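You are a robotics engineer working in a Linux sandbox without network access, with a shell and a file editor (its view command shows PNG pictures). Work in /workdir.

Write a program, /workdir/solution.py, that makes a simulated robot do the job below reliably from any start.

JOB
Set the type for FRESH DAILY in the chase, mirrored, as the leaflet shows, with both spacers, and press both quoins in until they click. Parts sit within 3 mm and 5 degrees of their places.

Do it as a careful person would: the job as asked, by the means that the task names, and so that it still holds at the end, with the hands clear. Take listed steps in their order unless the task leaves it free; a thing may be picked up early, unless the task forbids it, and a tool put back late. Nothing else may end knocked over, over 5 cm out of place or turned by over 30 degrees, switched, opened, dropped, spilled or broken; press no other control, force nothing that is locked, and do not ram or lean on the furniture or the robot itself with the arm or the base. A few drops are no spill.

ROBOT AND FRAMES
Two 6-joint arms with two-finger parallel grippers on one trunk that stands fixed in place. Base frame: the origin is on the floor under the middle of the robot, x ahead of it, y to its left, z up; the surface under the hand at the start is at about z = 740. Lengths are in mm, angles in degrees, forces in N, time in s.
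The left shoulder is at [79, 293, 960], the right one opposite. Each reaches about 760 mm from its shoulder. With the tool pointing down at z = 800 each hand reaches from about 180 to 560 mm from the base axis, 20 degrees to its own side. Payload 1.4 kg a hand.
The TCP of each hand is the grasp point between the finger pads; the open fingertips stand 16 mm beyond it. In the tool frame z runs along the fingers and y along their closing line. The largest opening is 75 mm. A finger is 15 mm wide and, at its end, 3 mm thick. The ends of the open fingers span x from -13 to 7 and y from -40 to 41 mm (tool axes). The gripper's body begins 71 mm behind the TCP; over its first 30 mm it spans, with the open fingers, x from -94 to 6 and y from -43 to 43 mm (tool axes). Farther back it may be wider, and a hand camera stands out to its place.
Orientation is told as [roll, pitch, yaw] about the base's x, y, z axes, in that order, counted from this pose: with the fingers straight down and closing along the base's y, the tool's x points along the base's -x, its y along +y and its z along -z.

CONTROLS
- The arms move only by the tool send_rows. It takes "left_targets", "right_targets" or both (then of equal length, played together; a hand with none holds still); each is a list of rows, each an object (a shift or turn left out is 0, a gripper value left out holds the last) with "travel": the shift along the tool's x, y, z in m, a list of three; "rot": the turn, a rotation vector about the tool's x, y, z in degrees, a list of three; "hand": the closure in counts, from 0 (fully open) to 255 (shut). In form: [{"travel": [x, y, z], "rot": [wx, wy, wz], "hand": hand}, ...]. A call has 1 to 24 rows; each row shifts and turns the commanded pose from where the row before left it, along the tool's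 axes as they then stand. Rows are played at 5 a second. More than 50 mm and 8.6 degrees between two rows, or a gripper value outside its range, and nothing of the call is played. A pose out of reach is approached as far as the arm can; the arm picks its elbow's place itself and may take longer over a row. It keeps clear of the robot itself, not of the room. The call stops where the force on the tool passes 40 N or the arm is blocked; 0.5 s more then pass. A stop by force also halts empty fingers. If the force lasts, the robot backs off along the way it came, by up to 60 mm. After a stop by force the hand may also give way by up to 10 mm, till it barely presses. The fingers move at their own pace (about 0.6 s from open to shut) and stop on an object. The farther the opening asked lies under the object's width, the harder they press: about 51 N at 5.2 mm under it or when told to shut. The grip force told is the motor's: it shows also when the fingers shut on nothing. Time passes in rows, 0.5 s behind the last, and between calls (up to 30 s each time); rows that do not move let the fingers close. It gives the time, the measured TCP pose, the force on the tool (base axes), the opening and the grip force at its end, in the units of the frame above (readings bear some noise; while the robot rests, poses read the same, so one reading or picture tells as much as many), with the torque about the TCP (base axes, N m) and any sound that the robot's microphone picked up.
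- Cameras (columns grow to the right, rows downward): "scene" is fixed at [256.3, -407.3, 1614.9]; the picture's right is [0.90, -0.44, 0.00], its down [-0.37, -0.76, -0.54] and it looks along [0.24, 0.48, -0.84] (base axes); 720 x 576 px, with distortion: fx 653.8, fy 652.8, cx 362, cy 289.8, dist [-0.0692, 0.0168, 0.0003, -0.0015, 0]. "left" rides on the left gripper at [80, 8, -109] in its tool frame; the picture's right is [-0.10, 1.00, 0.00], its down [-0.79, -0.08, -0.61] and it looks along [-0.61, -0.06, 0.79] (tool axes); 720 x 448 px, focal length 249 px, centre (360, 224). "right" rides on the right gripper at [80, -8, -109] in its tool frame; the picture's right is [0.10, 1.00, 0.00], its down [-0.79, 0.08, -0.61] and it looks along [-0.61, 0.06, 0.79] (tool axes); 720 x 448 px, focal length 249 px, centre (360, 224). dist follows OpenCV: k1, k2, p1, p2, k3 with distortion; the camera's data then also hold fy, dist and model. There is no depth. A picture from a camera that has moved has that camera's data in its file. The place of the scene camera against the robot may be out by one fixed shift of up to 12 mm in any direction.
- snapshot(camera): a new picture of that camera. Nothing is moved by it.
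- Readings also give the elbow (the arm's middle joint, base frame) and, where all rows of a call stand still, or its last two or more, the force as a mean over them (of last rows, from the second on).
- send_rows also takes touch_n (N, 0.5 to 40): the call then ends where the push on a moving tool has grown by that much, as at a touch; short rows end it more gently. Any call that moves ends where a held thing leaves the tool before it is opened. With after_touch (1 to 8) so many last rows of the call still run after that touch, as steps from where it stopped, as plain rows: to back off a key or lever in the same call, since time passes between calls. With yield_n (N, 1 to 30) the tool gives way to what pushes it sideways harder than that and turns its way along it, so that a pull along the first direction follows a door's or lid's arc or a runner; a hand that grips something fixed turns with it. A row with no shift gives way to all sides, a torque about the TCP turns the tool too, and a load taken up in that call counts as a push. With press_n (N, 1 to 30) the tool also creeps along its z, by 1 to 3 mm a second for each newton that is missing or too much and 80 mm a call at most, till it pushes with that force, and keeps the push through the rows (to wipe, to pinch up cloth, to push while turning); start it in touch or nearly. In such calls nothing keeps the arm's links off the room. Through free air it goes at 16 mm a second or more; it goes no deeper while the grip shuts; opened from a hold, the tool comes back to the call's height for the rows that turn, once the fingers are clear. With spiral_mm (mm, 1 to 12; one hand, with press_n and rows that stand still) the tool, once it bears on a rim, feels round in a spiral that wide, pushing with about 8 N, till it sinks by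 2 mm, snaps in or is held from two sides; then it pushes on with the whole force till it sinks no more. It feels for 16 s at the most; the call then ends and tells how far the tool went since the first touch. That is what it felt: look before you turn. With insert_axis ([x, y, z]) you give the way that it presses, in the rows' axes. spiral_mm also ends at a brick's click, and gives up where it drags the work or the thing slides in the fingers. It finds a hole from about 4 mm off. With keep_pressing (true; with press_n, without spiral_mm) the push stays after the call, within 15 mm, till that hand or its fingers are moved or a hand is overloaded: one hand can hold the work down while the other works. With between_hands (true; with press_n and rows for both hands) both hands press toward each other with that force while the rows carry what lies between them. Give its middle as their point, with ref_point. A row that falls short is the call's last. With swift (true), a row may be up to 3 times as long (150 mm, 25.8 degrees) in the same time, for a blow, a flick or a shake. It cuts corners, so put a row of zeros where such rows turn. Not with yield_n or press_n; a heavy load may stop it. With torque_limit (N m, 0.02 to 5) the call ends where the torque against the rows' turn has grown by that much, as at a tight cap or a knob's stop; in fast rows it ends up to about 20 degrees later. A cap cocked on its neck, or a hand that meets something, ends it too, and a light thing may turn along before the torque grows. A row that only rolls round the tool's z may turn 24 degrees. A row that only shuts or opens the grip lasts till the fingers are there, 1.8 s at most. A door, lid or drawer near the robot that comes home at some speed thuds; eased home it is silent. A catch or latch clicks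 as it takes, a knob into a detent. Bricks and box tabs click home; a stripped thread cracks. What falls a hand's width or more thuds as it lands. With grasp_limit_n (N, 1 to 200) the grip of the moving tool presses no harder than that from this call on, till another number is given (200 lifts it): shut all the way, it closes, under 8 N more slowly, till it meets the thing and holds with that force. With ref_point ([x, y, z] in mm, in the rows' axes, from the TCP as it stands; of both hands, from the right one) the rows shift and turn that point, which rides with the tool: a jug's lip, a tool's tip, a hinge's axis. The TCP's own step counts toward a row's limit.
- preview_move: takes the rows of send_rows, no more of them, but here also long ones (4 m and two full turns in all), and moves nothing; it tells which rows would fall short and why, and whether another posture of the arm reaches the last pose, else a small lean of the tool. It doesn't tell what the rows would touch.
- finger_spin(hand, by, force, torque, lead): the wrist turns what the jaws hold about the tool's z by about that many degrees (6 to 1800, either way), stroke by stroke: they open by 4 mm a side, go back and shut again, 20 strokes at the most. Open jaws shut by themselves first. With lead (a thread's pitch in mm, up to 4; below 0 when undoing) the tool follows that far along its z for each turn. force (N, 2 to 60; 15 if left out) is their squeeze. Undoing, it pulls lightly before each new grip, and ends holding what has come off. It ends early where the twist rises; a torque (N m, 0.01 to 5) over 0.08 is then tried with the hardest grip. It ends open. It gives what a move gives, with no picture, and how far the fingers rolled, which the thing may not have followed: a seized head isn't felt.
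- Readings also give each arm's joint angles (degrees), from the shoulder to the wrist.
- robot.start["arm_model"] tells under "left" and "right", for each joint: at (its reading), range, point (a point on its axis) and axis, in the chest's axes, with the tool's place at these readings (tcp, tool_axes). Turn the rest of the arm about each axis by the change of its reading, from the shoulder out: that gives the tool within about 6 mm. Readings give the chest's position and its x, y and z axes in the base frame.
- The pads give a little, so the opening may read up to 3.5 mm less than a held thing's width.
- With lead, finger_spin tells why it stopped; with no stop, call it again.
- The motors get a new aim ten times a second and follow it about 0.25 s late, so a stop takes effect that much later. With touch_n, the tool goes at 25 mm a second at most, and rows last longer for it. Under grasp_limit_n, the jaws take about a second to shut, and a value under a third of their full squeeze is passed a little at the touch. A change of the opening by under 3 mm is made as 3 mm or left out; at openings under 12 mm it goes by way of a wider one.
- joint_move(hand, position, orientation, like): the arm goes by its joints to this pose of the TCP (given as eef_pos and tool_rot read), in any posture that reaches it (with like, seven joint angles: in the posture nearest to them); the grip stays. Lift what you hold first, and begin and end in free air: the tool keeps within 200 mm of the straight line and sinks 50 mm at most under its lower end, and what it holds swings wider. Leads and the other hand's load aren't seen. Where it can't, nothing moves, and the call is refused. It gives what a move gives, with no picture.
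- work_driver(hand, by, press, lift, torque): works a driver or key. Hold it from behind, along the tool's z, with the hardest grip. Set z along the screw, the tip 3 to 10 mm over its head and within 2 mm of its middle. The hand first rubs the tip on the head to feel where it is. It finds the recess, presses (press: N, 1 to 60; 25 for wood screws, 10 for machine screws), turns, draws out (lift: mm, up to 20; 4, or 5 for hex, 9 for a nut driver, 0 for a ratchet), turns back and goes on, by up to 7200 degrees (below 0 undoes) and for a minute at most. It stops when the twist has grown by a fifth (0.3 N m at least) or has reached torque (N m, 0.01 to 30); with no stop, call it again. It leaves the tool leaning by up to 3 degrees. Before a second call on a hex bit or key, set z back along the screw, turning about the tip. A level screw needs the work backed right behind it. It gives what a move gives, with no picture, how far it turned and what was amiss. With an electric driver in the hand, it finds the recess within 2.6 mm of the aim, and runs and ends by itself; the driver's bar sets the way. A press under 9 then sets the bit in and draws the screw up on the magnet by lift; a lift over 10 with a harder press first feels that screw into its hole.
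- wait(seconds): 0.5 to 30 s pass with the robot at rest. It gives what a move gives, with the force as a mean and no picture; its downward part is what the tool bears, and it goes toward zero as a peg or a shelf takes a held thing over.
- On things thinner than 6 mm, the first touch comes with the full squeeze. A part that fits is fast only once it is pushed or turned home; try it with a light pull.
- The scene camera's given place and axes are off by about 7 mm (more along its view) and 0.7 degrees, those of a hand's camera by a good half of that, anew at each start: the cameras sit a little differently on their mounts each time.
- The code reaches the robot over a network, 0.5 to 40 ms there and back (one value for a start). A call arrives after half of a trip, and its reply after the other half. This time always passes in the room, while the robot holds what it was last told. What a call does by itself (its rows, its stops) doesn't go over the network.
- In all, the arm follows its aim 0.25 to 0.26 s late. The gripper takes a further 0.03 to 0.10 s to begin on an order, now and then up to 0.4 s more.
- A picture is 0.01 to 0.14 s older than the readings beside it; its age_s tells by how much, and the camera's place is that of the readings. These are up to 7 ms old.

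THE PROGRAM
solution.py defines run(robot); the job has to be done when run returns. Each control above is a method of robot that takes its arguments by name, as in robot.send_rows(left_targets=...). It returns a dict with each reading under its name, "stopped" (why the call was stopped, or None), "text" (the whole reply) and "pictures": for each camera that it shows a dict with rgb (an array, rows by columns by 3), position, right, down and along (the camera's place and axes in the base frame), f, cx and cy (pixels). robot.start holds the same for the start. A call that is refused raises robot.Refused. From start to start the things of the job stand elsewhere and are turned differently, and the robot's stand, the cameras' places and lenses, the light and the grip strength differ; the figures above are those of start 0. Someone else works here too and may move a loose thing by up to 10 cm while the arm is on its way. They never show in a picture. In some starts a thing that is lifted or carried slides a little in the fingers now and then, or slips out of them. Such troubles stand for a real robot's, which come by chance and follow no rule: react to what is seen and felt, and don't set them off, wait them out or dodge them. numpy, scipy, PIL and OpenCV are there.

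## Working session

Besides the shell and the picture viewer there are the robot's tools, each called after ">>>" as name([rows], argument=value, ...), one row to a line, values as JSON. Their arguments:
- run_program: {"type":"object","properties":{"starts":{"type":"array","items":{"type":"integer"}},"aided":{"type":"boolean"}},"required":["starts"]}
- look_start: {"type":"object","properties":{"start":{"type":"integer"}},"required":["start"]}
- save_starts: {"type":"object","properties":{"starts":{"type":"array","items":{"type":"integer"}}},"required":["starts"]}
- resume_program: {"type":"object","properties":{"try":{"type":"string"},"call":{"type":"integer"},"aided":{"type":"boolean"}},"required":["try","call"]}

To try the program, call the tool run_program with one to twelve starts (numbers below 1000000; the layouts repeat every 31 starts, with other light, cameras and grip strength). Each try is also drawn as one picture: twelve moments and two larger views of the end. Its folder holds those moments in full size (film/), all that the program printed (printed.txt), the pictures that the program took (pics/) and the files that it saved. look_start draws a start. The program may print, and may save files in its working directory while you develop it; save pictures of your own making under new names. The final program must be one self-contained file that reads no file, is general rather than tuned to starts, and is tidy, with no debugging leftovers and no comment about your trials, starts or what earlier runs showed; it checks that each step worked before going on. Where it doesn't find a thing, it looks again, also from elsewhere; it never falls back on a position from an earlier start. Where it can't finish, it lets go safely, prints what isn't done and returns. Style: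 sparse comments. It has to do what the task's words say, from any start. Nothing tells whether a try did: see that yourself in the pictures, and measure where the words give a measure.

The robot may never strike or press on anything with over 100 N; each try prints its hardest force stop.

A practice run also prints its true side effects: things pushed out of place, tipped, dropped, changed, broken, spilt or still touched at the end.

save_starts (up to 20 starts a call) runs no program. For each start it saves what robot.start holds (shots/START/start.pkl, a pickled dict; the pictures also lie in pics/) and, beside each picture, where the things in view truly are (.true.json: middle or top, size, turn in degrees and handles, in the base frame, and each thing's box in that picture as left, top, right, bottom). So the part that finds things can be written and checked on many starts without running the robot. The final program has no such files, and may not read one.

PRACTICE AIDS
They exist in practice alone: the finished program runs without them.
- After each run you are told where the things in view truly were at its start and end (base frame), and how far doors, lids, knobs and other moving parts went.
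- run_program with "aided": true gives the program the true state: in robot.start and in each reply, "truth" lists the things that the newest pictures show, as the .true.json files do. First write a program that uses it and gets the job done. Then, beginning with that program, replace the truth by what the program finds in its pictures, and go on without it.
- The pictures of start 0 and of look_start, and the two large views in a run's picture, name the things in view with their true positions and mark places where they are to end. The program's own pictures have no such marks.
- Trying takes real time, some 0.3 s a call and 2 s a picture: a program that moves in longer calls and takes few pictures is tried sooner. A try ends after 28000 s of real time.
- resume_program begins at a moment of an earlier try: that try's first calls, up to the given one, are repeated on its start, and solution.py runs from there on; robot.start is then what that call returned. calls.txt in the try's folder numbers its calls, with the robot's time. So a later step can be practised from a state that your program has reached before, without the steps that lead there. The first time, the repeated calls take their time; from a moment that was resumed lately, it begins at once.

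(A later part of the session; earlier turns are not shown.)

```bash
cd /workdir; awk '/#113/{f=1} f' runs/012_start28/trace.txt | tr -s ' ' | sed 's/ F \[.*//' | head -c 7500
```

```text
 #113 corr [-0.4 0.7 0.1 0.1 0. 0.1] ch0.88/229 grip0.79 [ 0.1 0.1 -0.5] at [-0.1 19.2 1.6 -0.3 1.2 -0. ]
 jog [ 0. 0. 0. 0. -0.3 -0.2] [ 0. -0.2 0.1 0. -0.1 0. ]
 #115 corr [ 0.1 -0.3 -1.1 -0.1 -0. 0. ] ch0.88/229 grip0.77 [-0. 0.1 -0.1] at [-0.1 19.2 1.5 -0.2 1.2 -0.1]
 jog [ 0. 0. 0. 0. -0.3 -0.2] [ 0. 0. -0.1 0. 0. -0.1]
 #117 corr [-0.6 -0.4 -0.4 -0. 0.1 -0.1] ch0.89/229 grip0.78 [-0. 0.1 -0.1] at [-0.2 19.3 1.4 -0. 1.3 -0.1]
 steer miss 1.2 [ 0.2 0.7 -1.4 0. -1.3 0.1]
 #123 look right t=121 corr [ 0.6 1.2 1.8 0. -0.2 0.1] c9 n 14
SET s[ -1.6 -54.3 -0.2]0.8 l[-0.4 21. 0.1]0.7
PLAN F right w22 tilt 0/0>0/0 from [ 287.5 -161.3 754. ] to [ 464.9 -114.8 761. ]
 #127 look right t=126 corr [-1.7 -5.4 1.3 0.5 -0.8 -0.2] F7 P7 q6 c9 n 14
 #131 corr [ 1. -0.6 -0.5 -0.1 -0.2 -0.2] ch0.85/294
 steer miss 0.9 [-0.1 2.8 3. 0.5 -0.2 0.7]
 #133 corr [-0.4 -0.7 -0.9 -0.2 -0.1 -0.1] ch0.79/268
 jog [ 0. -0.6 0. 0.4 0. 0.3] [-0.2 -0.6 0. 0.3 0.1 0.3]
 #135 corr [-1. 0.7 -0.7 -0. 0.2 0.3] ch0.78/272
 steer miss 0.7 [-0.2 0.4 0.7 0.2 0.1 0.3]
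 #139 look right t=140 corr [-1.6 -0.2 1.4 -0.1 -0.9 0.1] D6 Y8 q5 c8 n 13
 grip0.61 [ 0.3 -0. 0.5] at [ 27.2 -36.7 43.2 -0.1 -0.7 0.2]
 #141 corr [-0.2 -0.4 -1.1 -0.3 0.1 -0.2] ch0.85/363 grip0.63 [ 0.1 -0. 0.3] at [ 27. -35.4 19. -0.2 0.3 0.1]
 steer miss 0.4 [ 1.2 -0.9 0. 0.2 -0.3 -0.1]
 jog [ 0. 0.5 0. -0.8 0. 0. ] [ 0. 0.3 0. -0.6 0.1 0.1]
 #143 corr [0. 0.4 0.4 0. 0. 0.1] ch0.86/357 grip0.63 [-0.1 -0. 0. ] at [ 28.8 -34.5 16.7 -0.1 0.1 0. ]
 jog [0. 0.1 0. 0. 0. 0.2] [0. 0. 0. 0.1 0. 0.2]
 #145 corr [ 0.5 0.2 -0.2 0.1 -0. -0. ] ch0.85/356 grip0.64 [-0. 0. -0.] at [ 28.9 -34.3 16.5 -0.2 0.1 -0.2]
 jog [0. 1.4 0. 0. 0. 0. ] [ 0. 1.6 -0.1 0.1 0. 0. ]
 #147 corr [ 0. -0. -0.6 -0.1 -0. -0. ] ch0.81/381 grip0.55 [0. 0. 0.1] at [ 24.1 -36.4 4.4 -0.8 1.7 -0.3]
 jog [ 0. 0.4 0. -1.2 0.5 0. ] [ 0. 0.2 0. -0.6 0.3 0. ]
 #149 corr [-0.7 0.2 -0. -0.1 0.1 -0. ] ch0.80/373 grip0.54 [ 0. -0. 0.] at [ 25.6 -36.4 2.3 -1.1 1.3 -0.3]
 jog [ 0. 0.2 0. -0.8 0. -1.1] [ 0. 0. 0.1 -0.2 -0.2 -0.8]
 #151 corr [ 0.3 0. 0.5 -0.1 -0. -0.1] ch0.81/371 grip0.55 [0. 0. 0.1] at [ 25.9 -36.3 2.4 -1. 1.4 0.4]
 jog [ 0. 0.2 0. -0.7 0.3 0. ] [ 0. 0. -0.1 0. 0. 0.1]
 #153 corr [-0.4 -0. -0.1 -0.2 0. 0.1] ch0.79/371 grip0.55 [-0. -0. -0.] at [ 26. -36.1 2.6 -1.2 1.3 0.3]
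 jog [ 0. 0.3 0. -0.7 0.3 0. ] [ 0. 0. 0.1 -0.1 0. 0. ]
 #155 corr [0.2 0. 0.4 0. 0. 0. ] ch0.79/370 grip0.56 [ 0. -0. 0.] at [ 26.1 -36.1 2.6 -1.2 1.3 0.3]
 jog [ 0. 0.3 0. -0.7 0.3 0. ] [0.2 0. 0. 0. 0.1 0. ]
 #157 corr [ 0.5 -1. 0.2 -0. 0. -0.2] ch0.78/370 grip0.53 [ 0. 0. -0.1] at [ 26.1 -36. 2.8 -1.3 1.2 0.3]
 jog [ 0. 0.3 0. -0.7 0.3 0. ] [ 0. 0. -0.1 0. 0. 0. ]
 #159 corr [-0.5 -0.2 -0.4 -0. 0.1 -0. ] ch0.78/370 grip0.57 [0. 0. 0.] at [ 26.1 -36.1 2.8 -1.3 1.2 0.3]
 jog [ 0. 0.3 0. -0.7 0.3 0. ] [-0.1 0.1 0. 0.1 0. 0. ]
 #161 corr [ 0.5 0.9 0.6 0.1 -0.1 0.1] ch0.80/370 grip0.56 [-0. -0. -0.] at [ 26.2 -36.1 2.7 -1.2 1.2 0.2]
 steer miss 2.2 [ 2. -0.1 -2.7 1.3 -1.2 -0.2]
 #167 look right t=160 corr [ 0.1 -1. -0.9 0.7 -0.1 -0.1] D7 Y8 q5 c8 n 13
SET s[ -2.8 -55. -0.1]0.8 l[-1. 21.4 0.4]0.3 F[ 27. -36.2 0.8]0.7
PLAN R right w36 tilt 20/0>20/0 from [257.2 174. 754. ] to [464.7 -90.6 761. ]
 #171 look right t=165 corr [-7.1 4.1 -6.2 -0.7 -0.1 0.1] A7 S7 L4 R7 H3 c7 n 13
 #175 corr [ 1.2 -0.1 0.2 -0.2 -0.2 -0.2] ch0.72/145
 #177 corr [-0.4 -0.2 -1. -0. 0.2 0. ] ch0.75/125
 jog [0. 0.2 0. 0.8 0. 0. ] [0.1 0.1 0. 0.3 0.1 0. ]
 #179 corr [ 0.9 0.6 1. 0.2 0. -0.1] ch0.75/126
 jog [0. 0.2 0. 0.7 0. 0.1] [ 0. 0. -0.1 0.1 -0.1 0.1]
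 #181 corr [ 0. -1. -0.5 -0.2 -0. 0.1] ch0.75/127
 steer miss 1.2 [-0.9 -2.9 -2.2 -0.4 0.3 -0.1]
 #183 corr [ 0. 0.1 0.1 0. -0. 0. ] ch0.74/127
 #185 corr [ 1. 0.1 0.4 0.1 -0. -0.1] ch0.74/128
 #187 corr [-0.3 0.1 0.1 -0. 0.1 0. ] ch0.74/129
 #189 corr [-0.3 -0.6 -0.5 -0.1 0.1 -0.1] ch0.76/130
 #191 corr [ 1. 0.1 0.2 0.1 -0.1 -0.1] ch0.72/150
 #193 corr [ 0. 0.2 0.1 0. -0. -0. ] ch0.70/163
 #195 corr [-0.1 -0.2 0. -0.1 0. 0.1] ch0.72/163
 #197 corr [-0.2 -0. -0.4 -0.1 0.1 -0.1] ch0.70/163
 steer miss 28.3 [ -1.3 -4.7 -28.3 -0.3 0.3 -0.1]
```

View /workdir/runs/012_start28/film.png

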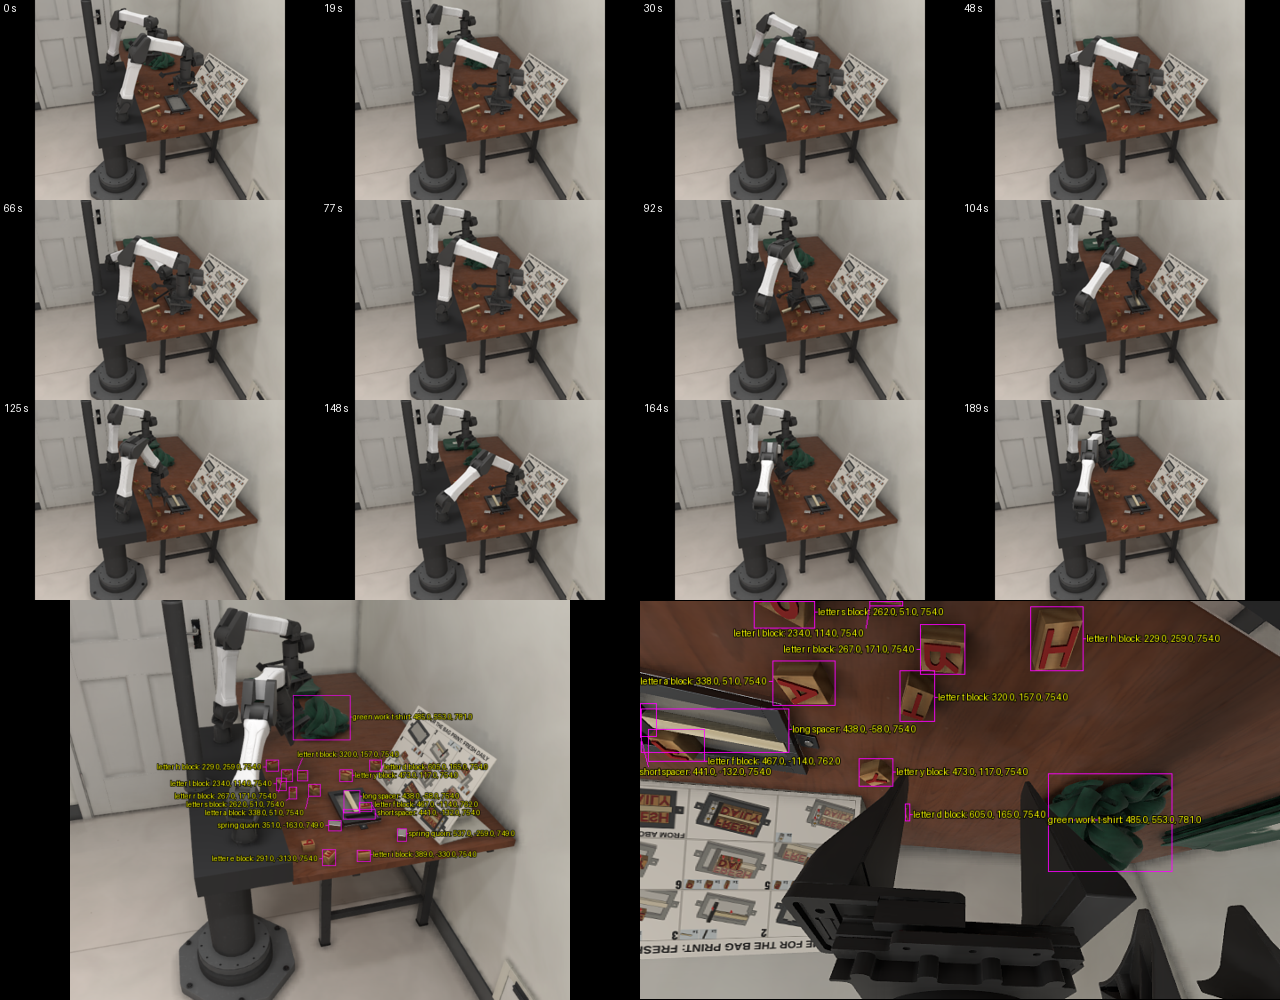

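```bash
cd /workdir; ls; ls runs | tail -20; wc -l src/*.py dev/*.py; cat dev/build.sh
```

```text
dev
pics
runs
shots
solution.py
src
start0
003_start3
004_start28
005_start28
006_start20
006_start3
007_start20
007_start3
008_start0
009_start20
009_start3
010_start20
011_start28
012_start28
   130 src/10_geom.py
   227 src/20_shapes.py
   224 src/30_view.py
   153 src/40_find.py
   156 src/50_arm.py
   145 src/60_scene.py
   152 src/70_plan.py
   310 src/80_job.py
    85 dev/ba.py
    74 dev/ba2.py
    65 dev/ex1.py
    20 dev/ex2.py
    52 dev/ex3.py
    33 dev/ex4.py
    44 dev/exbase.py
    56 dev/fingerba.py
    39 dev/glyph.py
    62 dev/hook.py
    50 dev/kin.py
    18 dev/kin0.py
    12 dev/lay.py
    33 dev/lib.py
    28 dev/meas.py
    14 dev/mont.py
    21 dev/plot.py
    21 dev/rect.py
     5 dev/t.py
    32 dev/tfind.py
    16 dev/tplan.py
  2277 total
#!/bin/bash
# usage: build.sh [maxcalls] [extra.py]   (no args: final program)
cd /workdir
python3 - "$@" <<'P'
import glob,sys
s='\n\n'.join(open(f).read().strip('\n')+'\n' for f in sorted(glob.glob('src/*.py')))
if sys.argv[1:]:
    s+=f'\n_MAXCALLS = {sys.argv[1]}\n'+open('dev/hook.py').read()+''.join(open(f).read() for f in sys.argv[2:])
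open('solution.py','w').write(s);compile(s,'s','exec');print(s.count('\n'),'lines')
P
```

```bash
cd /workdir; cat src/10_geom.py src/20_shapes.py src/30_view.py
```

```text
"""Sets FRESH DAILY in the chase and locks it with the two quoins.

Lengths are in mm, angles in degrees, poses are 4 x 4 matrices in the base frame.
"""
import collections
import functools
import itertools

import cv2
import numpy as np
from scipy.spatial.transform import Rotation

TABLE = 740.0
UP = np.array([0.0, 0.0, 1.0])


# ---------------------------------------------------------------- poses

def turn(axis, degrees):
    a = np.radians(degrees)
    i, j = {"x": (1, 2), "y": (2, 0), "z": (0, 1)}[axis]
    T = np.zeros(np.shape(a) + (4, 4)) + np.eye(4)
    T[..., i, i] = T[..., j, j] = np.cos(a)
    T[..., j, i], T[..., i, j] = np.sin(a), -np.sin(a)
    return T


def shift(x=0.0, y=0.0, z=0.0):
    p = np.stack(np.broadcast_arrays(x, y, z), -1)
    T = np.zeros(p.shape[:-1] + (4, 4)) + np.eye(4)
    T[..., :3, 3] = p
    return T


def frame(R, p):
    T = shift(*p)
    T[:3, :3] = R
    return T


inv = np.linalg.inv


def norm(v):
    return np.linalg.norm(v, axis=-1)


def unit(v):
    return v / np.maximum(norm(v), 1e-9)[..., None]


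def ramp(x, zero, one):
    return np.clip((x - zero) / (one - zero), 0, 1)


def carry(T, points):
    return points @ np.swapaxes(T[..., :3, :3], -1, -2) + T[..., None, :3, 3]


def moved(T, step):
    """T shifted by step[:3] and turned about its own origin by step[3:], in base axes."""
    return frame(Rotation.from_rotvec(step[3:], degrees=True).as_matrix() @ T[:3, :3], T[:3, 3] + step[:3])


def between(A, B):
    """The step that takes A to B."""
    return np.r_[B[:3, 3] - A[:3, 3], Rotation.from_matrix(B[:3, :3] @ A[:3, :3].T).as_rotvec(degrees=True)]


def blend(A, B, t):
    return moved(A, t * between(A, B))


def heading(v):
    return np.degrees(np.arctan2(v[..., 1], v[..., 0]))


def stiffness(sigmas, axes=np.eye(3), pivot=np.zeros(3)):
    """Information matrix of a pose that is known to these sigmas along the axes, at the pivot."""
    M = np.kron(np.eye(2), axes.T)
    M[:3, 3:] = axes.T @ np.radians(np.cross(np.eye(3), pivot).T)
    M /= np.array(sigmas, float)[:, None]
    return M.T @ M


# ---------------------------------------------------------------- arm kinematics

SIDE = {"left": 1.0, "right": -1.0}
DOWN = np.diag([-1.0, 1.0, -1.0, 1.0])
UPPER_ARM, FOREARM, FOREARM_BEND, WRIST_DROP, SHOULDER_OUT = 264.0, 252.24, 13.76, 74.0, 20.0
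WRIST_TO_TCP = np.array([44.0, 0.0, 166.3])
JOINT_RANGE = np.array([[-148, -88, 2, -88, 2, -118], [173, 118, 175, 88, 178, 118]], float)


def shoulder(side):
    return np.array([60.0, 300.0 * side, 960.0])


def forward(side, q):
    return (shift(*shoulder(side)) @ turn("z", -side * q[..., 0]) @ shift(x=SHOULDER_OUT)
            @ turn("y", q[..., 1]) @ shift(z=UPPER_ARM)
            @ turn("y", q[..., 2] - FOREARM_BEND) @ shift(z=FOREARM)
            @ turn("y", q[..., 3] + FOREARM_BEND - 180) @ shift(z=-WRIST_DROP)
            @ turn("x", side * (q[..., 4] - 90)) @ turn("z", side * q[..., 5]) @ DOWN @ shift(*WRIST_TO_TCP))


def inverse(side, T):
    """Joint angles for tool poses, and how much farther the arm could stretch."""
    wrist = T[..., :3, 3] - T[..., :3, :3] @ WRIST_TO_TCP - shoulder(side)
    azimuth = heading(wrist)
    local = turn("z", -azimuth) @ T
    pitch = np.arctan2(-local[..., 0, 2], -local[..., 2, 2])
    swing = np.degrees(np.arcsin(np.clip(local[..., 1, 2], -1, 1)))
    roll = heading((turn("x", -swing) @ turn("y", -np.degrees(pitch)) @ local @ DOWN)[..., :3, 0])
    out = norm(wrist[..., :2]) - SHOULDER_OUT + WRIST_DROP * np.sin(pitch)
    up = wrist[..., 2] + WRIST_DROP * np.cos(pitch)
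    span = np.hypot(out, up)
    bend = np.arccos(np.clip((span ** 2 - UPPER_ARM ** 2 - FOREARM ** 2) / (2 * UPPER_ARM * FOREARM), -1, 1))
    lift = np.degrees(np.arctan2(out, up) - np.arctan2(FOREARM * np.sin(bend), UPPER_ARM + FOREARM * np.cos(bend)))
    elbow = np.degrees(bend) + FOREARM_BEND
    q = [-side * azimuth, lift, elbow, np.degrees(pitch) + 180 - lift - elbow, 90 + side * swing, side * roll]
    return np.stack(q, -1), UPPER_ARM + FOREARM - span


def jacobian(side, q, tool=np.eye(4)):
    """Step of a frame that rides with the tool for one degree of each joint."""
    poses = forward(side, q + np.vstack([np.zeros(6), 0.01 * np.eye(6)])) @ tool
    return np.array([between(poses[0], T) for T in poses[1:]]).T * 100


# ---------------------------------------------------------------- shapes

WOOD, RED, DARK, BRIGHT, BARE = range(5)
CORNERS = np.array(list(itertools.product((1, -1), repeat=3)))


def planes_of(lo, hi):
    return np.c_[np.vstack([np.eye(3), -np.eye(3)]), np.r_[-np.array(hi), lo]]


class Shape:
    """Edge samples to match with pictures, and convex solids that hide what lies behind them."""

    def __init__(self, half=(0, 0, 0), symmetries=()):
        self.half = np.array(half, float)
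        self.symmetries = [np.eye(4)] + [turn(axis, 180) for axis in symmetries]
        self.points, self.tangents = np.zeros((0, 3)), np.zeros((0, 3))
        self.normals, self.across = np.zeros((0, 2, 3)), np.zeros((0, 2, 3))
        self.material, self.weights = np.zeros(0, int), np.zeros((0, 3))
        self.solids = np.zeros((0, 6, 4))

    def add_samples(self, points, **values):
        """across leads over the two faces at an edge; weights are for the first, the second or both in view."""
        for name, value in dict(values, points=points).items():
            old = getattr(self, name)
            setattr(self, name, np.concatenate([old, np.broadcast_to(value, (len(points),) + old.shape[1:])]))

    def add_edge(self, a, b, normals, across, material, weights):
        a, b = np.array(a, float), np.array(b, float)
        length = norm(b - a)
        count = max(1, int((length - 1) / 2.5))
        along = length / 2 + (np.arange(count) - (count - 1) / 2) * 2.5
        self.add_samples(a + along[:, None] * unit(b - a), tangents=unit(b - a), normals=normals,
                         across=across, material=material, weights=weights)

    def add_solid(self, planes):
        self.solids = np.concatenate([self.solids, [planes]])

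    def add_box(self, lo, hi, material, crease):
        self.add_solid(planes_of(lo, hi))
        ends, axes = np.array([lo, hi], float), np.eye(3)
        size = ends[1] - ends[0]
        for (i, j), si, sj in itertools.product(((0, 1), (0, 2), (1, 2)), (0, 1), (0, 1)):
            edge = ends.copy()
            edge[:, i], edge[:, j] = ends[si, i], ends[sj, j]
            n, m = axes[i] * (2 * si - 1), axes[j] * (2 * sj - 1)
            self.add_edge(*edge, (n, m), (-m * size[j], -n * size[i]), material, (1, 1, crease))
        return self


def arc(x, y, rx, ry, start, end):
    return [(x + rx * np.cos(a), y + ry * np.sin(a)) for a in np.radians(np.linspace(start, end, 25))]


def stem(x):
    return [(x, -15), (x, 15)]


# Each letter's block width and the middle lines of its strokes, as seen on the block (mirrored).
TYPE_CASE = {
    "F": (22, [stem(6.5), [(9, 12.5), (-9, 12.5)], [(9, 0), (-6, 0)]]),
    "R": (26, [stem(8.5), [(11, 12.5), *arc(-1, 6.25, 7.5, 6.25, 90, 270), (11, 0)], [(0, 0), (-9.5, -14)]]),
    "E": (24, [stem(7.5), [(10, 12.5), (-10, 12.5)], [(10, 0), (-7, 0)], [(10, -12.5), (-10, -12.5)]]),
    "S": (24, [arc(0, 6.25, 7.5, 6.25, 170, -90), arc(0, -6.25, 7.5, 6.25, 90, 350)]),
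    "H": (28, [stem(9.5), stem(-9.5), [(12, 0), (-12, 0)]]),
    "D": (27, [stem(9), [(11.5, 12.5), *arc(3, 0, 12, 12.5, 90, 270), (11.5, -12.5)]]),
    "A": (30, [[(0, 14.3), (11, -14.3)], [(0, 14.3), (-11, -14.3)], [(7, -5), (-7, -5)]]),
    "I": (15, [stem(0)]),
    "L": (22, [stem(6.5), [(9, -12.5), (-9, -12.5)]]),
    "Y": (30, [[(0, 0), (0, -15)], [(0, -1), (11.3, 14.3)], [(0, -1), (-11.3, 14.3)]]),
    "P": (26, [stem(8.5), [(11, 12.5), *arc(-1, 5.5, 7.5, 7, 90, 270), (11, -1.5)]]),
    "T": (26, [stem(0), [(11, 12.5), (-11, 12.5)]]),
}
RELIEF = 3.0


def glyph_picture(strokes):
    """The glyph at 10 pixels a millimetre; columns run along the block's x and rows along its y."""
    picture = np.zeros((481, 481), np.uint8)
    for stroke in strokes:
        line = np.array(stroke, float)[:, ::-1] * [1, -1]
        steps = unit(np.diff(line, axis=0))
        side = unit(np.vstack([steps, steps[-1:]]) + np.vstack([steps[:1], steps]))[:, ::-1] * [2.5, -2.5]
        outline = np.vstack([line + side, (line - side)[::-1]])
        cv2.fillPoly(picture, [np.int32(np.round((outline + 24) * 160))], 1, shift=4)
    return picture


def letter_shape(name):
    width, strokes = TYPE_CASE[name]
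    shape = Shape((18, width / 2, 14), "z" if name in "SHI" else "")
    shape.add_box(-shape.half, shape.half - RELIEF * UP, WOOD, 0.7)
    shape.glyph = glyph_picture(strokes)
    for contour in cv2.findContours(shape.glyph, cv2.RETR_LIST, cv2.CHAIN_APPROX_NONE)[0]:
        line = np.c_[contour[:, 0] / 10 - 24, np.full(len(contour), 14.0)]
        ahead, behind = unit(np.roll(line, -10, 0) - line), unit(line - np.roll(line, 10, 0))
        keep = np.flatnonzero((ahead * behind).sum(1) > 0.93)[::16]
        tangents = unit(ahead + behind)[keep]
        outward = np.cross(UP, tangents)
        for sign in (1, -1):
            face = np.broadcast_to(sign * UP, outward.shape)
            shape.add_samples(line[keep] - (sign < 0) * RELIEF * UP, tangents=tangents,
                              normals=np.stack([face, outward], 1), across=np.stack([-outward, -face], 1) * 5,
                              material=RED, weights=(1, 0.5, 0) if sign > 0 else (0, 0.7, 0))
    return shape


def bar_shape(half, material):
    shape = Shape(half, "xyz")
    return shape.add_box(-shape.half, shape.half, material, 0.6)


BOSS = 1.5


def quoin_shape():
    shape = Shape((19, 9, 12), "z")
    return shape.add_box(-shape.half, shape.half - BOSS * UP, BRIGHT, 1)


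BED, RIM = 7.0, 17.0
CHASE_OUT, CHASE_IN = (63.5, 97.4), (47.5, 81.3)
END_NOTCH, SIDE_NOTCH = (9.8, 88.0), (53.3, -46.7, -62.5)


def chase_shape():
    (a, b), (c, d), (e, f), (g, h, k) = CHASE_OUT, CHASE_IN, END_NOTCH, SIDE_NOTCH
    shape = Shape((a, b, RIM))
    walls = [(0, f, b), (e, d, b), (c, h, b), (g, -b, b), (c, -b, k), (0, -b, -d)]
    for (x, y0, y1), s in itertools.product(walls, (1, -1)):
        shape.add_solid(planes_of((min(s * x, s * a), y0, 0), (max(s * x, s * a), y1, RIM)))
    inner = [(e, f), (e, d), (c, d), (c, h), (g, h), (g, k), (c, k), (c, -d)]
    inner += [(-x, y) for x, y in reversed(inner)]
    for outline in ([(a, b), (-a, b), (-a, -b), (a, -b)], inner):
        for p, q in zip(outline, outline[1:] + outline[:1]):
            out = np.cross(unit(np.r_[np.subtract(q, p), 0]), UP)
            shape.add_edge((*p, RIM), (*q, RIM), (UP, out), (-10 * out, -10 * UP), DARK,
                           (1, 0, 0.2 if outline is inner else 0.8))
            if outline is inner:
                shape.add_edge((*p, BED), (*q, BED), (-UP, out), (-10 * out, 10 * UP), DARK, (0, 0.8, 0))
    return shape


SHAPES = {name: letter_shape(name) for name in TYPE_CASE}
SHAPES.update({"long spacer": bar_shape((9, 65.5, 6.5), BRIGHT), "short spacer": bar_shape((51, 7, 6.5), DARK),
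               "quoin": quoin_shape(), "chase": chase_shape()})

# Sections of a finger in tool axes: z, x of its front and back, y of its pad and outside from the opening.
FINGER = np.array([[16, 5.5, -5.4, 0, 2.7], [4, 5.5, -16.5, 0, 4.9], [-6, 5.6, -25.4, 0.5, 6.5],
                   [-13, 6.2, -31.4, 0.9, 7.6], [-29, 6, -45.6, 1.8, 14.7], [-44, 6, -60.2, 3, 21],
                   [-58, 6, -78, 3.5, 27]])


def hand_shape(opening):
    shape = Shape()
    shape.add_solid(planes_of((-94, -48, -190), (7, 48, -58)))
    for side in (1, -1):
        z, front, back, pad, outside = FINGER.T
        pad, outside = side * (opening / 2 + pad), side * (opening / 2 + outside)
        rails = [np.c_[front, pad, z], np.c_[front, outside, z], np.c_[back, outside, z], np.c_[back, pad, z]]
        for i in range(len(FINGER) - 1):
            ring = np.array([rail[i] for rail in rails])
            runs = np.array([rail[i + 1] for rail in rails]) - ring
            sides = np.roll(ring, -1, 0) - ring
            normals = unit(side * np.cross(runs, sides))
            shape.add_solid(np.vstack([np.c_[normals, -(normals * ring).sum(1)], (0, 0, 1, -z[i]), (0, 0, -1, z[i + 1])]))
            for k in (1, 3)[:5 - i]:
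                shape.add_edge(ring[k], ring[k] + runs[k], normals[[k - 1, k]], (-sides[k - 1], sides[k]), DARK, (1, 1, 0))
            if i == 0:
                for k in (0, 3):
                    shape.add_edge(ring[k], ring[k] + sides[k], (normals[k], UP), (runs[k], -normals[k]), DARK, (1, 0, 0))
    return shape


@functools.cache
def hand_points(width, spare):
    """Points all over a hand whose fingers move between the width and that much more."""
    points = []
    for z in (16, 14, 12, 9, 6, 2, -3, -9, -16, -25, -35, -46, -58):
        front, back, pad, outside = (np.interp(-z, -FINGER[:, 0], column) for column in FINGER.T[1:])
        for x, y in itertools.product(np.linspace(front, back, 3 if z > 10 else 5), (pad, outside + spare / 2)):
            points += [(x, width / 2 + y, z), (x, -width / 2 - y, z)]
    points += itertools.product((-94, 7), range(-48, 49, 16), (-71, -100))
    return np.vstack([points, HAND_TIPS])


TIP = shift(z=16.0)
CAMERA_BOX = np.array(list(itertools.product((-14, 14), (-22, 0, 22), (3, -26)))) @ turn("y", -37.6)[:3, :3].T + (80, 0, -109)
HAND_TIPS = np.vstack([CAMERA_BOX, CORNERS * (45, 45, 60) + (-44, 0, -170), [(-94, 43, -71), (-94, -43, -71)]])


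def clearance(points, things):
    """The least distance of each cloud of points from the things; below zero where it cuts into one."""
    least = np.full(points.shape[:-2], 99.0)
    flat = points.reshape(-1, 3).astype(np.float32)
    for thing in things:
        local = carry(inv(thing.pose).astype(np.float32), flat)
        near = np.flatnonzero((abs(local) < thing.shape.half + 30).all(1))
        for planes in thing.shape.solids:
            gaps = (planes[:, :3] @ local[near].T + planes[:, 3:]).max(0)
            np.minimum.at(least.reshape(-1), near // points.shape[-2], gaps)
    return least


class Thing:
    """A shape at a pose. With info set, a fit may move it against that stiffness."""

    def __init__(self, kind, pose, shape=None):
        self.kind, self.pose, self.shape = kind, pose, shape or SHAPES[kind]
        self.info = None
        self.support = self.seen = self.score = self.clarity = self.boss = 0.0

    @property
    def place(self):
        return self.pose[:3, 3]

    @property
    def bottom(self):
        return self.place[2] - abs(self.pose[2, :3]) @ self.shape.half

    def corners(self):
        return carry(self.pose, CORNERS * self.shape.half)

    def solids(self):
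        return self.shape.solids @ inv(self.pose)


# ---------------------------------------------------------------- pictures and model fitting

TABLE_COLOUR = np.array([100.0, 60.0, 45.0], np.float32)
CONTRAST = np.array([[0.35, 0.45, 0.2], [0.9, -1.8, 0.9], [0.8, 0, -0.8]], np.float32) / TABLE_COLOUR


def tones(colour):
    """Redness, warmth and brightness of colours that are balanced on the table."""
    r, g, b = np.moveaxis(np.log(np.maximum(colour, 0) + 3), -1, 0)
    return r - 2 * g + b, r - b, g - np.log(63)


def likeness(tone, material):
    red, warm, light = tone
    if material == BARE:
        return ramp(abs(red - 0.25), 0.26, 0.12) * ramp(warm, 0.3, 0.5)
    if material == WOOD:
        return ramp(red, 0.22, -0.02) * ramp(warm, 0.2, 0.6)
    if material == RED:
        return ramp(red, 0.1, 0.7)
    if material == DARK:
        return ramp(red + warm, 0.85, 0.25) * ramp(light, 0.9, -0.1)
    return ramp(light, -0.3, 0.8) * ramp(red + warm, 0.7, 0.25)


def colour_balance(rgb):
    colour = cv2.blur(rgb.astype(np.float32), (3, 3))[::3, ::3].reshape(-1, 3)
    red, warm, _ = tones(colour)
    table = colour[(warm > 0.4) & (red > 0) & (red < 0.5)]
    return TABLE_COLOUR / np.median(table, 0) if len(table) > 500 else np.ones(3, np.float32)


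def sample(image, pixels):
    grid = np.ascontiguousarray(pixels, np.float32).reshape(len(pixels), -1, 2)
    values = cv2.remap(image, grid, None, cv2.INTER_LINEAR, borderMode=cv2.BORDER_REPLICATE)
    return values.reshape(pixels.shape[:-1] + image.shape[2:])


def hidden(points, eye, solids, margin):
    """Which points lie behind or within the margin of the convex solids, seen from the eye."""
    result = np.zeros(len(points), bool)
    for planes in solids:
        at_eye = planes[:, :3] @ eye + planes[:, 3] - margin
        at_points = planes[:, :3] @ points.T + planes[:, 3:] - margin
        near = np.flatnonzero((at_points[at_eye > 0] < 0).all(0))
        if len(near):
            a, b = at_points[:, near], at_eye[:, None]
            crossing = a / (a - b + 1e-9)
            result[near] |= np.where(a > 0, crossing, 0).max(0) < np.where(b > 0, crossing, 1).min(0)
    return result


class View:
    """A hand camera's picture and pose, and what rides with that hand."""

    def __init__(self, picture, balance=None):
        own = colour_balance(picture["rgb"])
        balance = own if balance is None else balance * own[1] / balance[1]
        self.image = cv2.GaussianBlur(picture["rgb"] * balance.astype(np.float32), (0, 0), 0.6)
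        axes = np.array([picture["right"], picture["down"], picture["along"]]).T
        self._pose = frame(Rotation.from_matrix(axes).as_matrix(), picture["position"])
        self.focal = picture["f"]
        self.centre = np.array([picture["cx"], picture["cy"]]) - 0.5
        self.riders = []
        self.info = None

    @property
    def pose(self):
        return self._pose

    @pose.setter
    def pose(self, pose):
        for rider in self.riders:
            rider.pose = pose @ inv(self._pose) @ rider.pose
        self._pose = pose

    @property
    def place(self):
        return self.pose[:3, 3]

    def materials(self):
        tone = tones(self.image)
        return np.array([likeness(tone, material) for material in range(5)], np.float32)

    def project(self, points):
        local = (points - self.place) @ self.pose[:3, :3]
        return np.clip(local[..., :2] / np.maximum(local[..., 2:], 1e-3), -3, 3) * self.focal + self.centre

    def ground(self, pixels, z):
        """The points at height z that these pixels show."""
        rays = (pixels - self.centre) / self.focal @ self.pose[:3, :2].T + self.pose[:3, 2]
        return self.place + rays * (z - self.place[2]) / np.minimum(rays[..., 2:], -0.05)

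    def inside(self, pixels, border=3):
        return ((pixels > border) & (pixels < np.array(self.image.shape[1::-1]) - 1 - border)).all(-1)

    def sees(self, points, things=(), margin=1.0, own=None):
        flat = points.reshape(-1, 3)
        seen = self.inside(self.project(flat))
        for thing in (*self.riders, *things):
            if thing is not own:
                seen[seen] = ~hidden(flat[seen], self.place, thing.solids(), margin)
        return seen.reshape(points.shape[:-1])

    def shows(self, points, material):
        return likeness(tones(sample(self.image, self.project(points))), material)

    def sharpness(self, point):
        """Pixels to a level millimetre at the point, the worse way."""
        pixels = self.project(point + np.array([[0, 0, 0], [1, 0, 0], [0, 1, 0]]))
        return np.linalg.svd(pixels[1:] - pixels[0], compute_uv=False)[1]


class Outline:
    """The edges of one thing that one view shows."""

    def __init__(self, view, thing, others):
        self.view, self.thing = view, thing
        shape, R = thing.shape, thing.pose[:3, :3]
        points = carry(thing.pose, shape.points)
        facing = np.einsum("nfk,nk->nf", shape.normals, (view.place - points) @ R) > 0
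        case = facing @ [1, 2] - 1
        upward = shape.normals @ R[2]
        rows = np.arange(len(points))
        face = np.where(case == 2, upward.argmax(1), case)
        weight = np.where(case < 0, 0, shape.weights[rows, case])
        weight[(case == 2) & (upward.max(1) < 0.7)] = 0
        if thing.kind == "quoin":
            weight[upward[rows, face] < 0.3] *= 0.3  # its upright faces mirror the table
        keep = weight > 0
        if thing not in view.riders:
            keep[keep] = ~hidden(points[keep], view.place, thing.solids(), -0.1)
            keep[keep] = view.sees(points[keep], filter(self.may_hide, others), own=thing)
        points, rows, face, weight = points[keep], rows[keep], face[keep], weight[keep]
        self.points, self.tangents, self.material = shape.points[rows], shape.tangents[rows], shape.material[rows]
        self.crease = case[rows] == 2
        pixels = view.project(points)
        run = view.project(points + self.tangents @ R.T) - pixels
        normal = unit(run)[:, ::-1] * [1, -1]
        first, second = (((view.project(points + 0.1 * shape.across[rows, f] @ R.T) - pixels) * normal).sum(1) * 10
                         for f in (face, 1 - face))
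        self.outward = -np.sign(first)
        narrow = np.where(self.crease, np.minimum(abs(first), abs(second)), abs(first))
        clear = np.where((self.material == RED) | (thing in view.riders), 1, 0.1 + 0.9 * ramp(narrow, 1.5, 4))
        self.weight = weight * clear * np.minimum(1, norm(run))

    def may_hide(self, other):
        a, b = self.thing.place - self.view.place, other.place - self.view.place
        reach = norm(self.thing.shape.half) / norm(a) + norm(other.shape.half) / norm(b)
        return norm(unit(a) - unit(b)) < 1.1 * reach

    def lay(self):
        """Where the edges should be in the picture, and which way they run."""
        pixels = self.view.project(carry(self.thing.pose, self.points))
        run = unit(self.view.project(carry(self.thing.pose, self.points + 0.1 * self.tangents)) - pixels)
        self.normal = run[:, ::-1] * [1, -1] * self.outward[:, None]
        return pixels, run

    def search(self, reach):
        """Find each edge in the picture within so many pixels of where it should be."""
        pixels, run = self.lay()
        offsets = np.arange(-reach - 2, reach + 2.1, 0.5)
        line = pixels[:, None] + self.normal[:, None] * offsets[:, None]
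        profile = sum(sample(self.view.image, line + run[:, None] * along) for along in (-1.5, -0.5, 0.5, 1.5)) / 4
        contrast = profile @ CONTRAST.T
        slope = norm(contrast[:, 4:-2] - contrast[:, 2:-4])
        like = np.zeros(profile.shape[:2])
        for material in np.unique(self.material):
            like[self.material == material] = likeness(tones(profile[self.material == material]), material)
        light = np.log(contrast[..., 0] + 0.1)
        step = np.where(self.crease[:, None], (light[:, :-8] - light[:, 8:]) * (0.2 + like[:, :-8]),
                        like[:, :-8] - like[:, 8:] + 0.15 * like[:, :-8])
        before, peak, after = slope[:, :-2], slope[:, 1:-1], slope[:, 2:]
        quality = (peak >= before) * (peak > after) * np.sqrt(peak / (contrast[:, 4:-4, 0] + 0.3)) * np.clip(step, 0, 0.7)
        best = np.arange(len(pixels)), np.argmax(quality * np.exp(-(offsets[4:-4] / reach) ** 2), 1)
        before, peak, after = before[best], peak[best], after[best]
        offset = offsets[4:-4][best[1]] + np.clip(0.25 * (after - before) / (2 * peak - before - after + 1e-6), -1, 1)
        self.found = pixels + self.normal * offset[:, None]
        self.trust = ramp(quality[best], 0.02, 0.2)

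    def misses(self, points):
        return ((self.view.project(points) - self.found) * self.normal).sum(-1)


def adjust(views, things, others=(), reaches=(6, 4, 2.5, 1.5)):
    """Move the views and things that have info set until the things' edges lie on those in the pictures."""
    free = [x for x in (*views, *things) if x.info is not None]
    slot = {x: slice(6 * i, 6 * i + 6) for i, x in enumerate(free)}
    priors = {x: x.pose for x in free}
    outlines = []
    for count, reach in enumerate(reaches):
        if count in (0, len(reaches) - 2):
            outlines = [Outline(view, thing, [*things, *others]) for view in views for thing in things]
            outlines = [o for o in outlines if len(o.points)]
        for outline in outlines:
            outline.search(reach)
        for scale in (0.5, 0.3, 0.25) if free else ():
            H, g = np.zeros((6 * len(free),) * 2), np.zeros(6 * len(free))
            for x in free:
                H[slot[x], slot[x]], g[slot[x]] = x.info, x.info @ between(priors[x], x.pose)
            for o in outlines:
                points = carry(o.thing.pose, o.points)
                miss, *nudged = o.misses(points + 0.01 * np.eye(4, 3, -1)[:, None])
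                slope = (nudged - miss).T * 100
                weight = o.weight * o.trust / (1 + (miss / (scale * reach)) ** 2) ** 2 / max(1, reach / 3)
                parts = [(slot[x], sign * np.c_[slope, np.radians(np.cross(points - x.place, slope))])
                         for x, sign in ((o.thing, 1), (o.view, -1)) if x in slot]
                for a, A in parts:
                    g[a] += A.T @ (weight * miss)
                    for b, B in parts:
                        H[a, b] += A.T @ (weight[:, None] * B)
            step = -np.linalg.solve(H, g)
            for x in free:
                x.pose = moved(x.pose, step[slot[x]])
    for thing in things:
        own = [o for o in outlines if o.thing is thing]
        thing.seen = sum(o.weight.sum() for o in own)
        hits = sum(o.weight @ (np.exp(-o.misses(carry(thing.pose, o.points)) ** 2) * (o.trust > 0.15)) for o in own)
        thing.support = hits / max(thing.seen, 1e-6)
    for x in free:
        x.info = None
```

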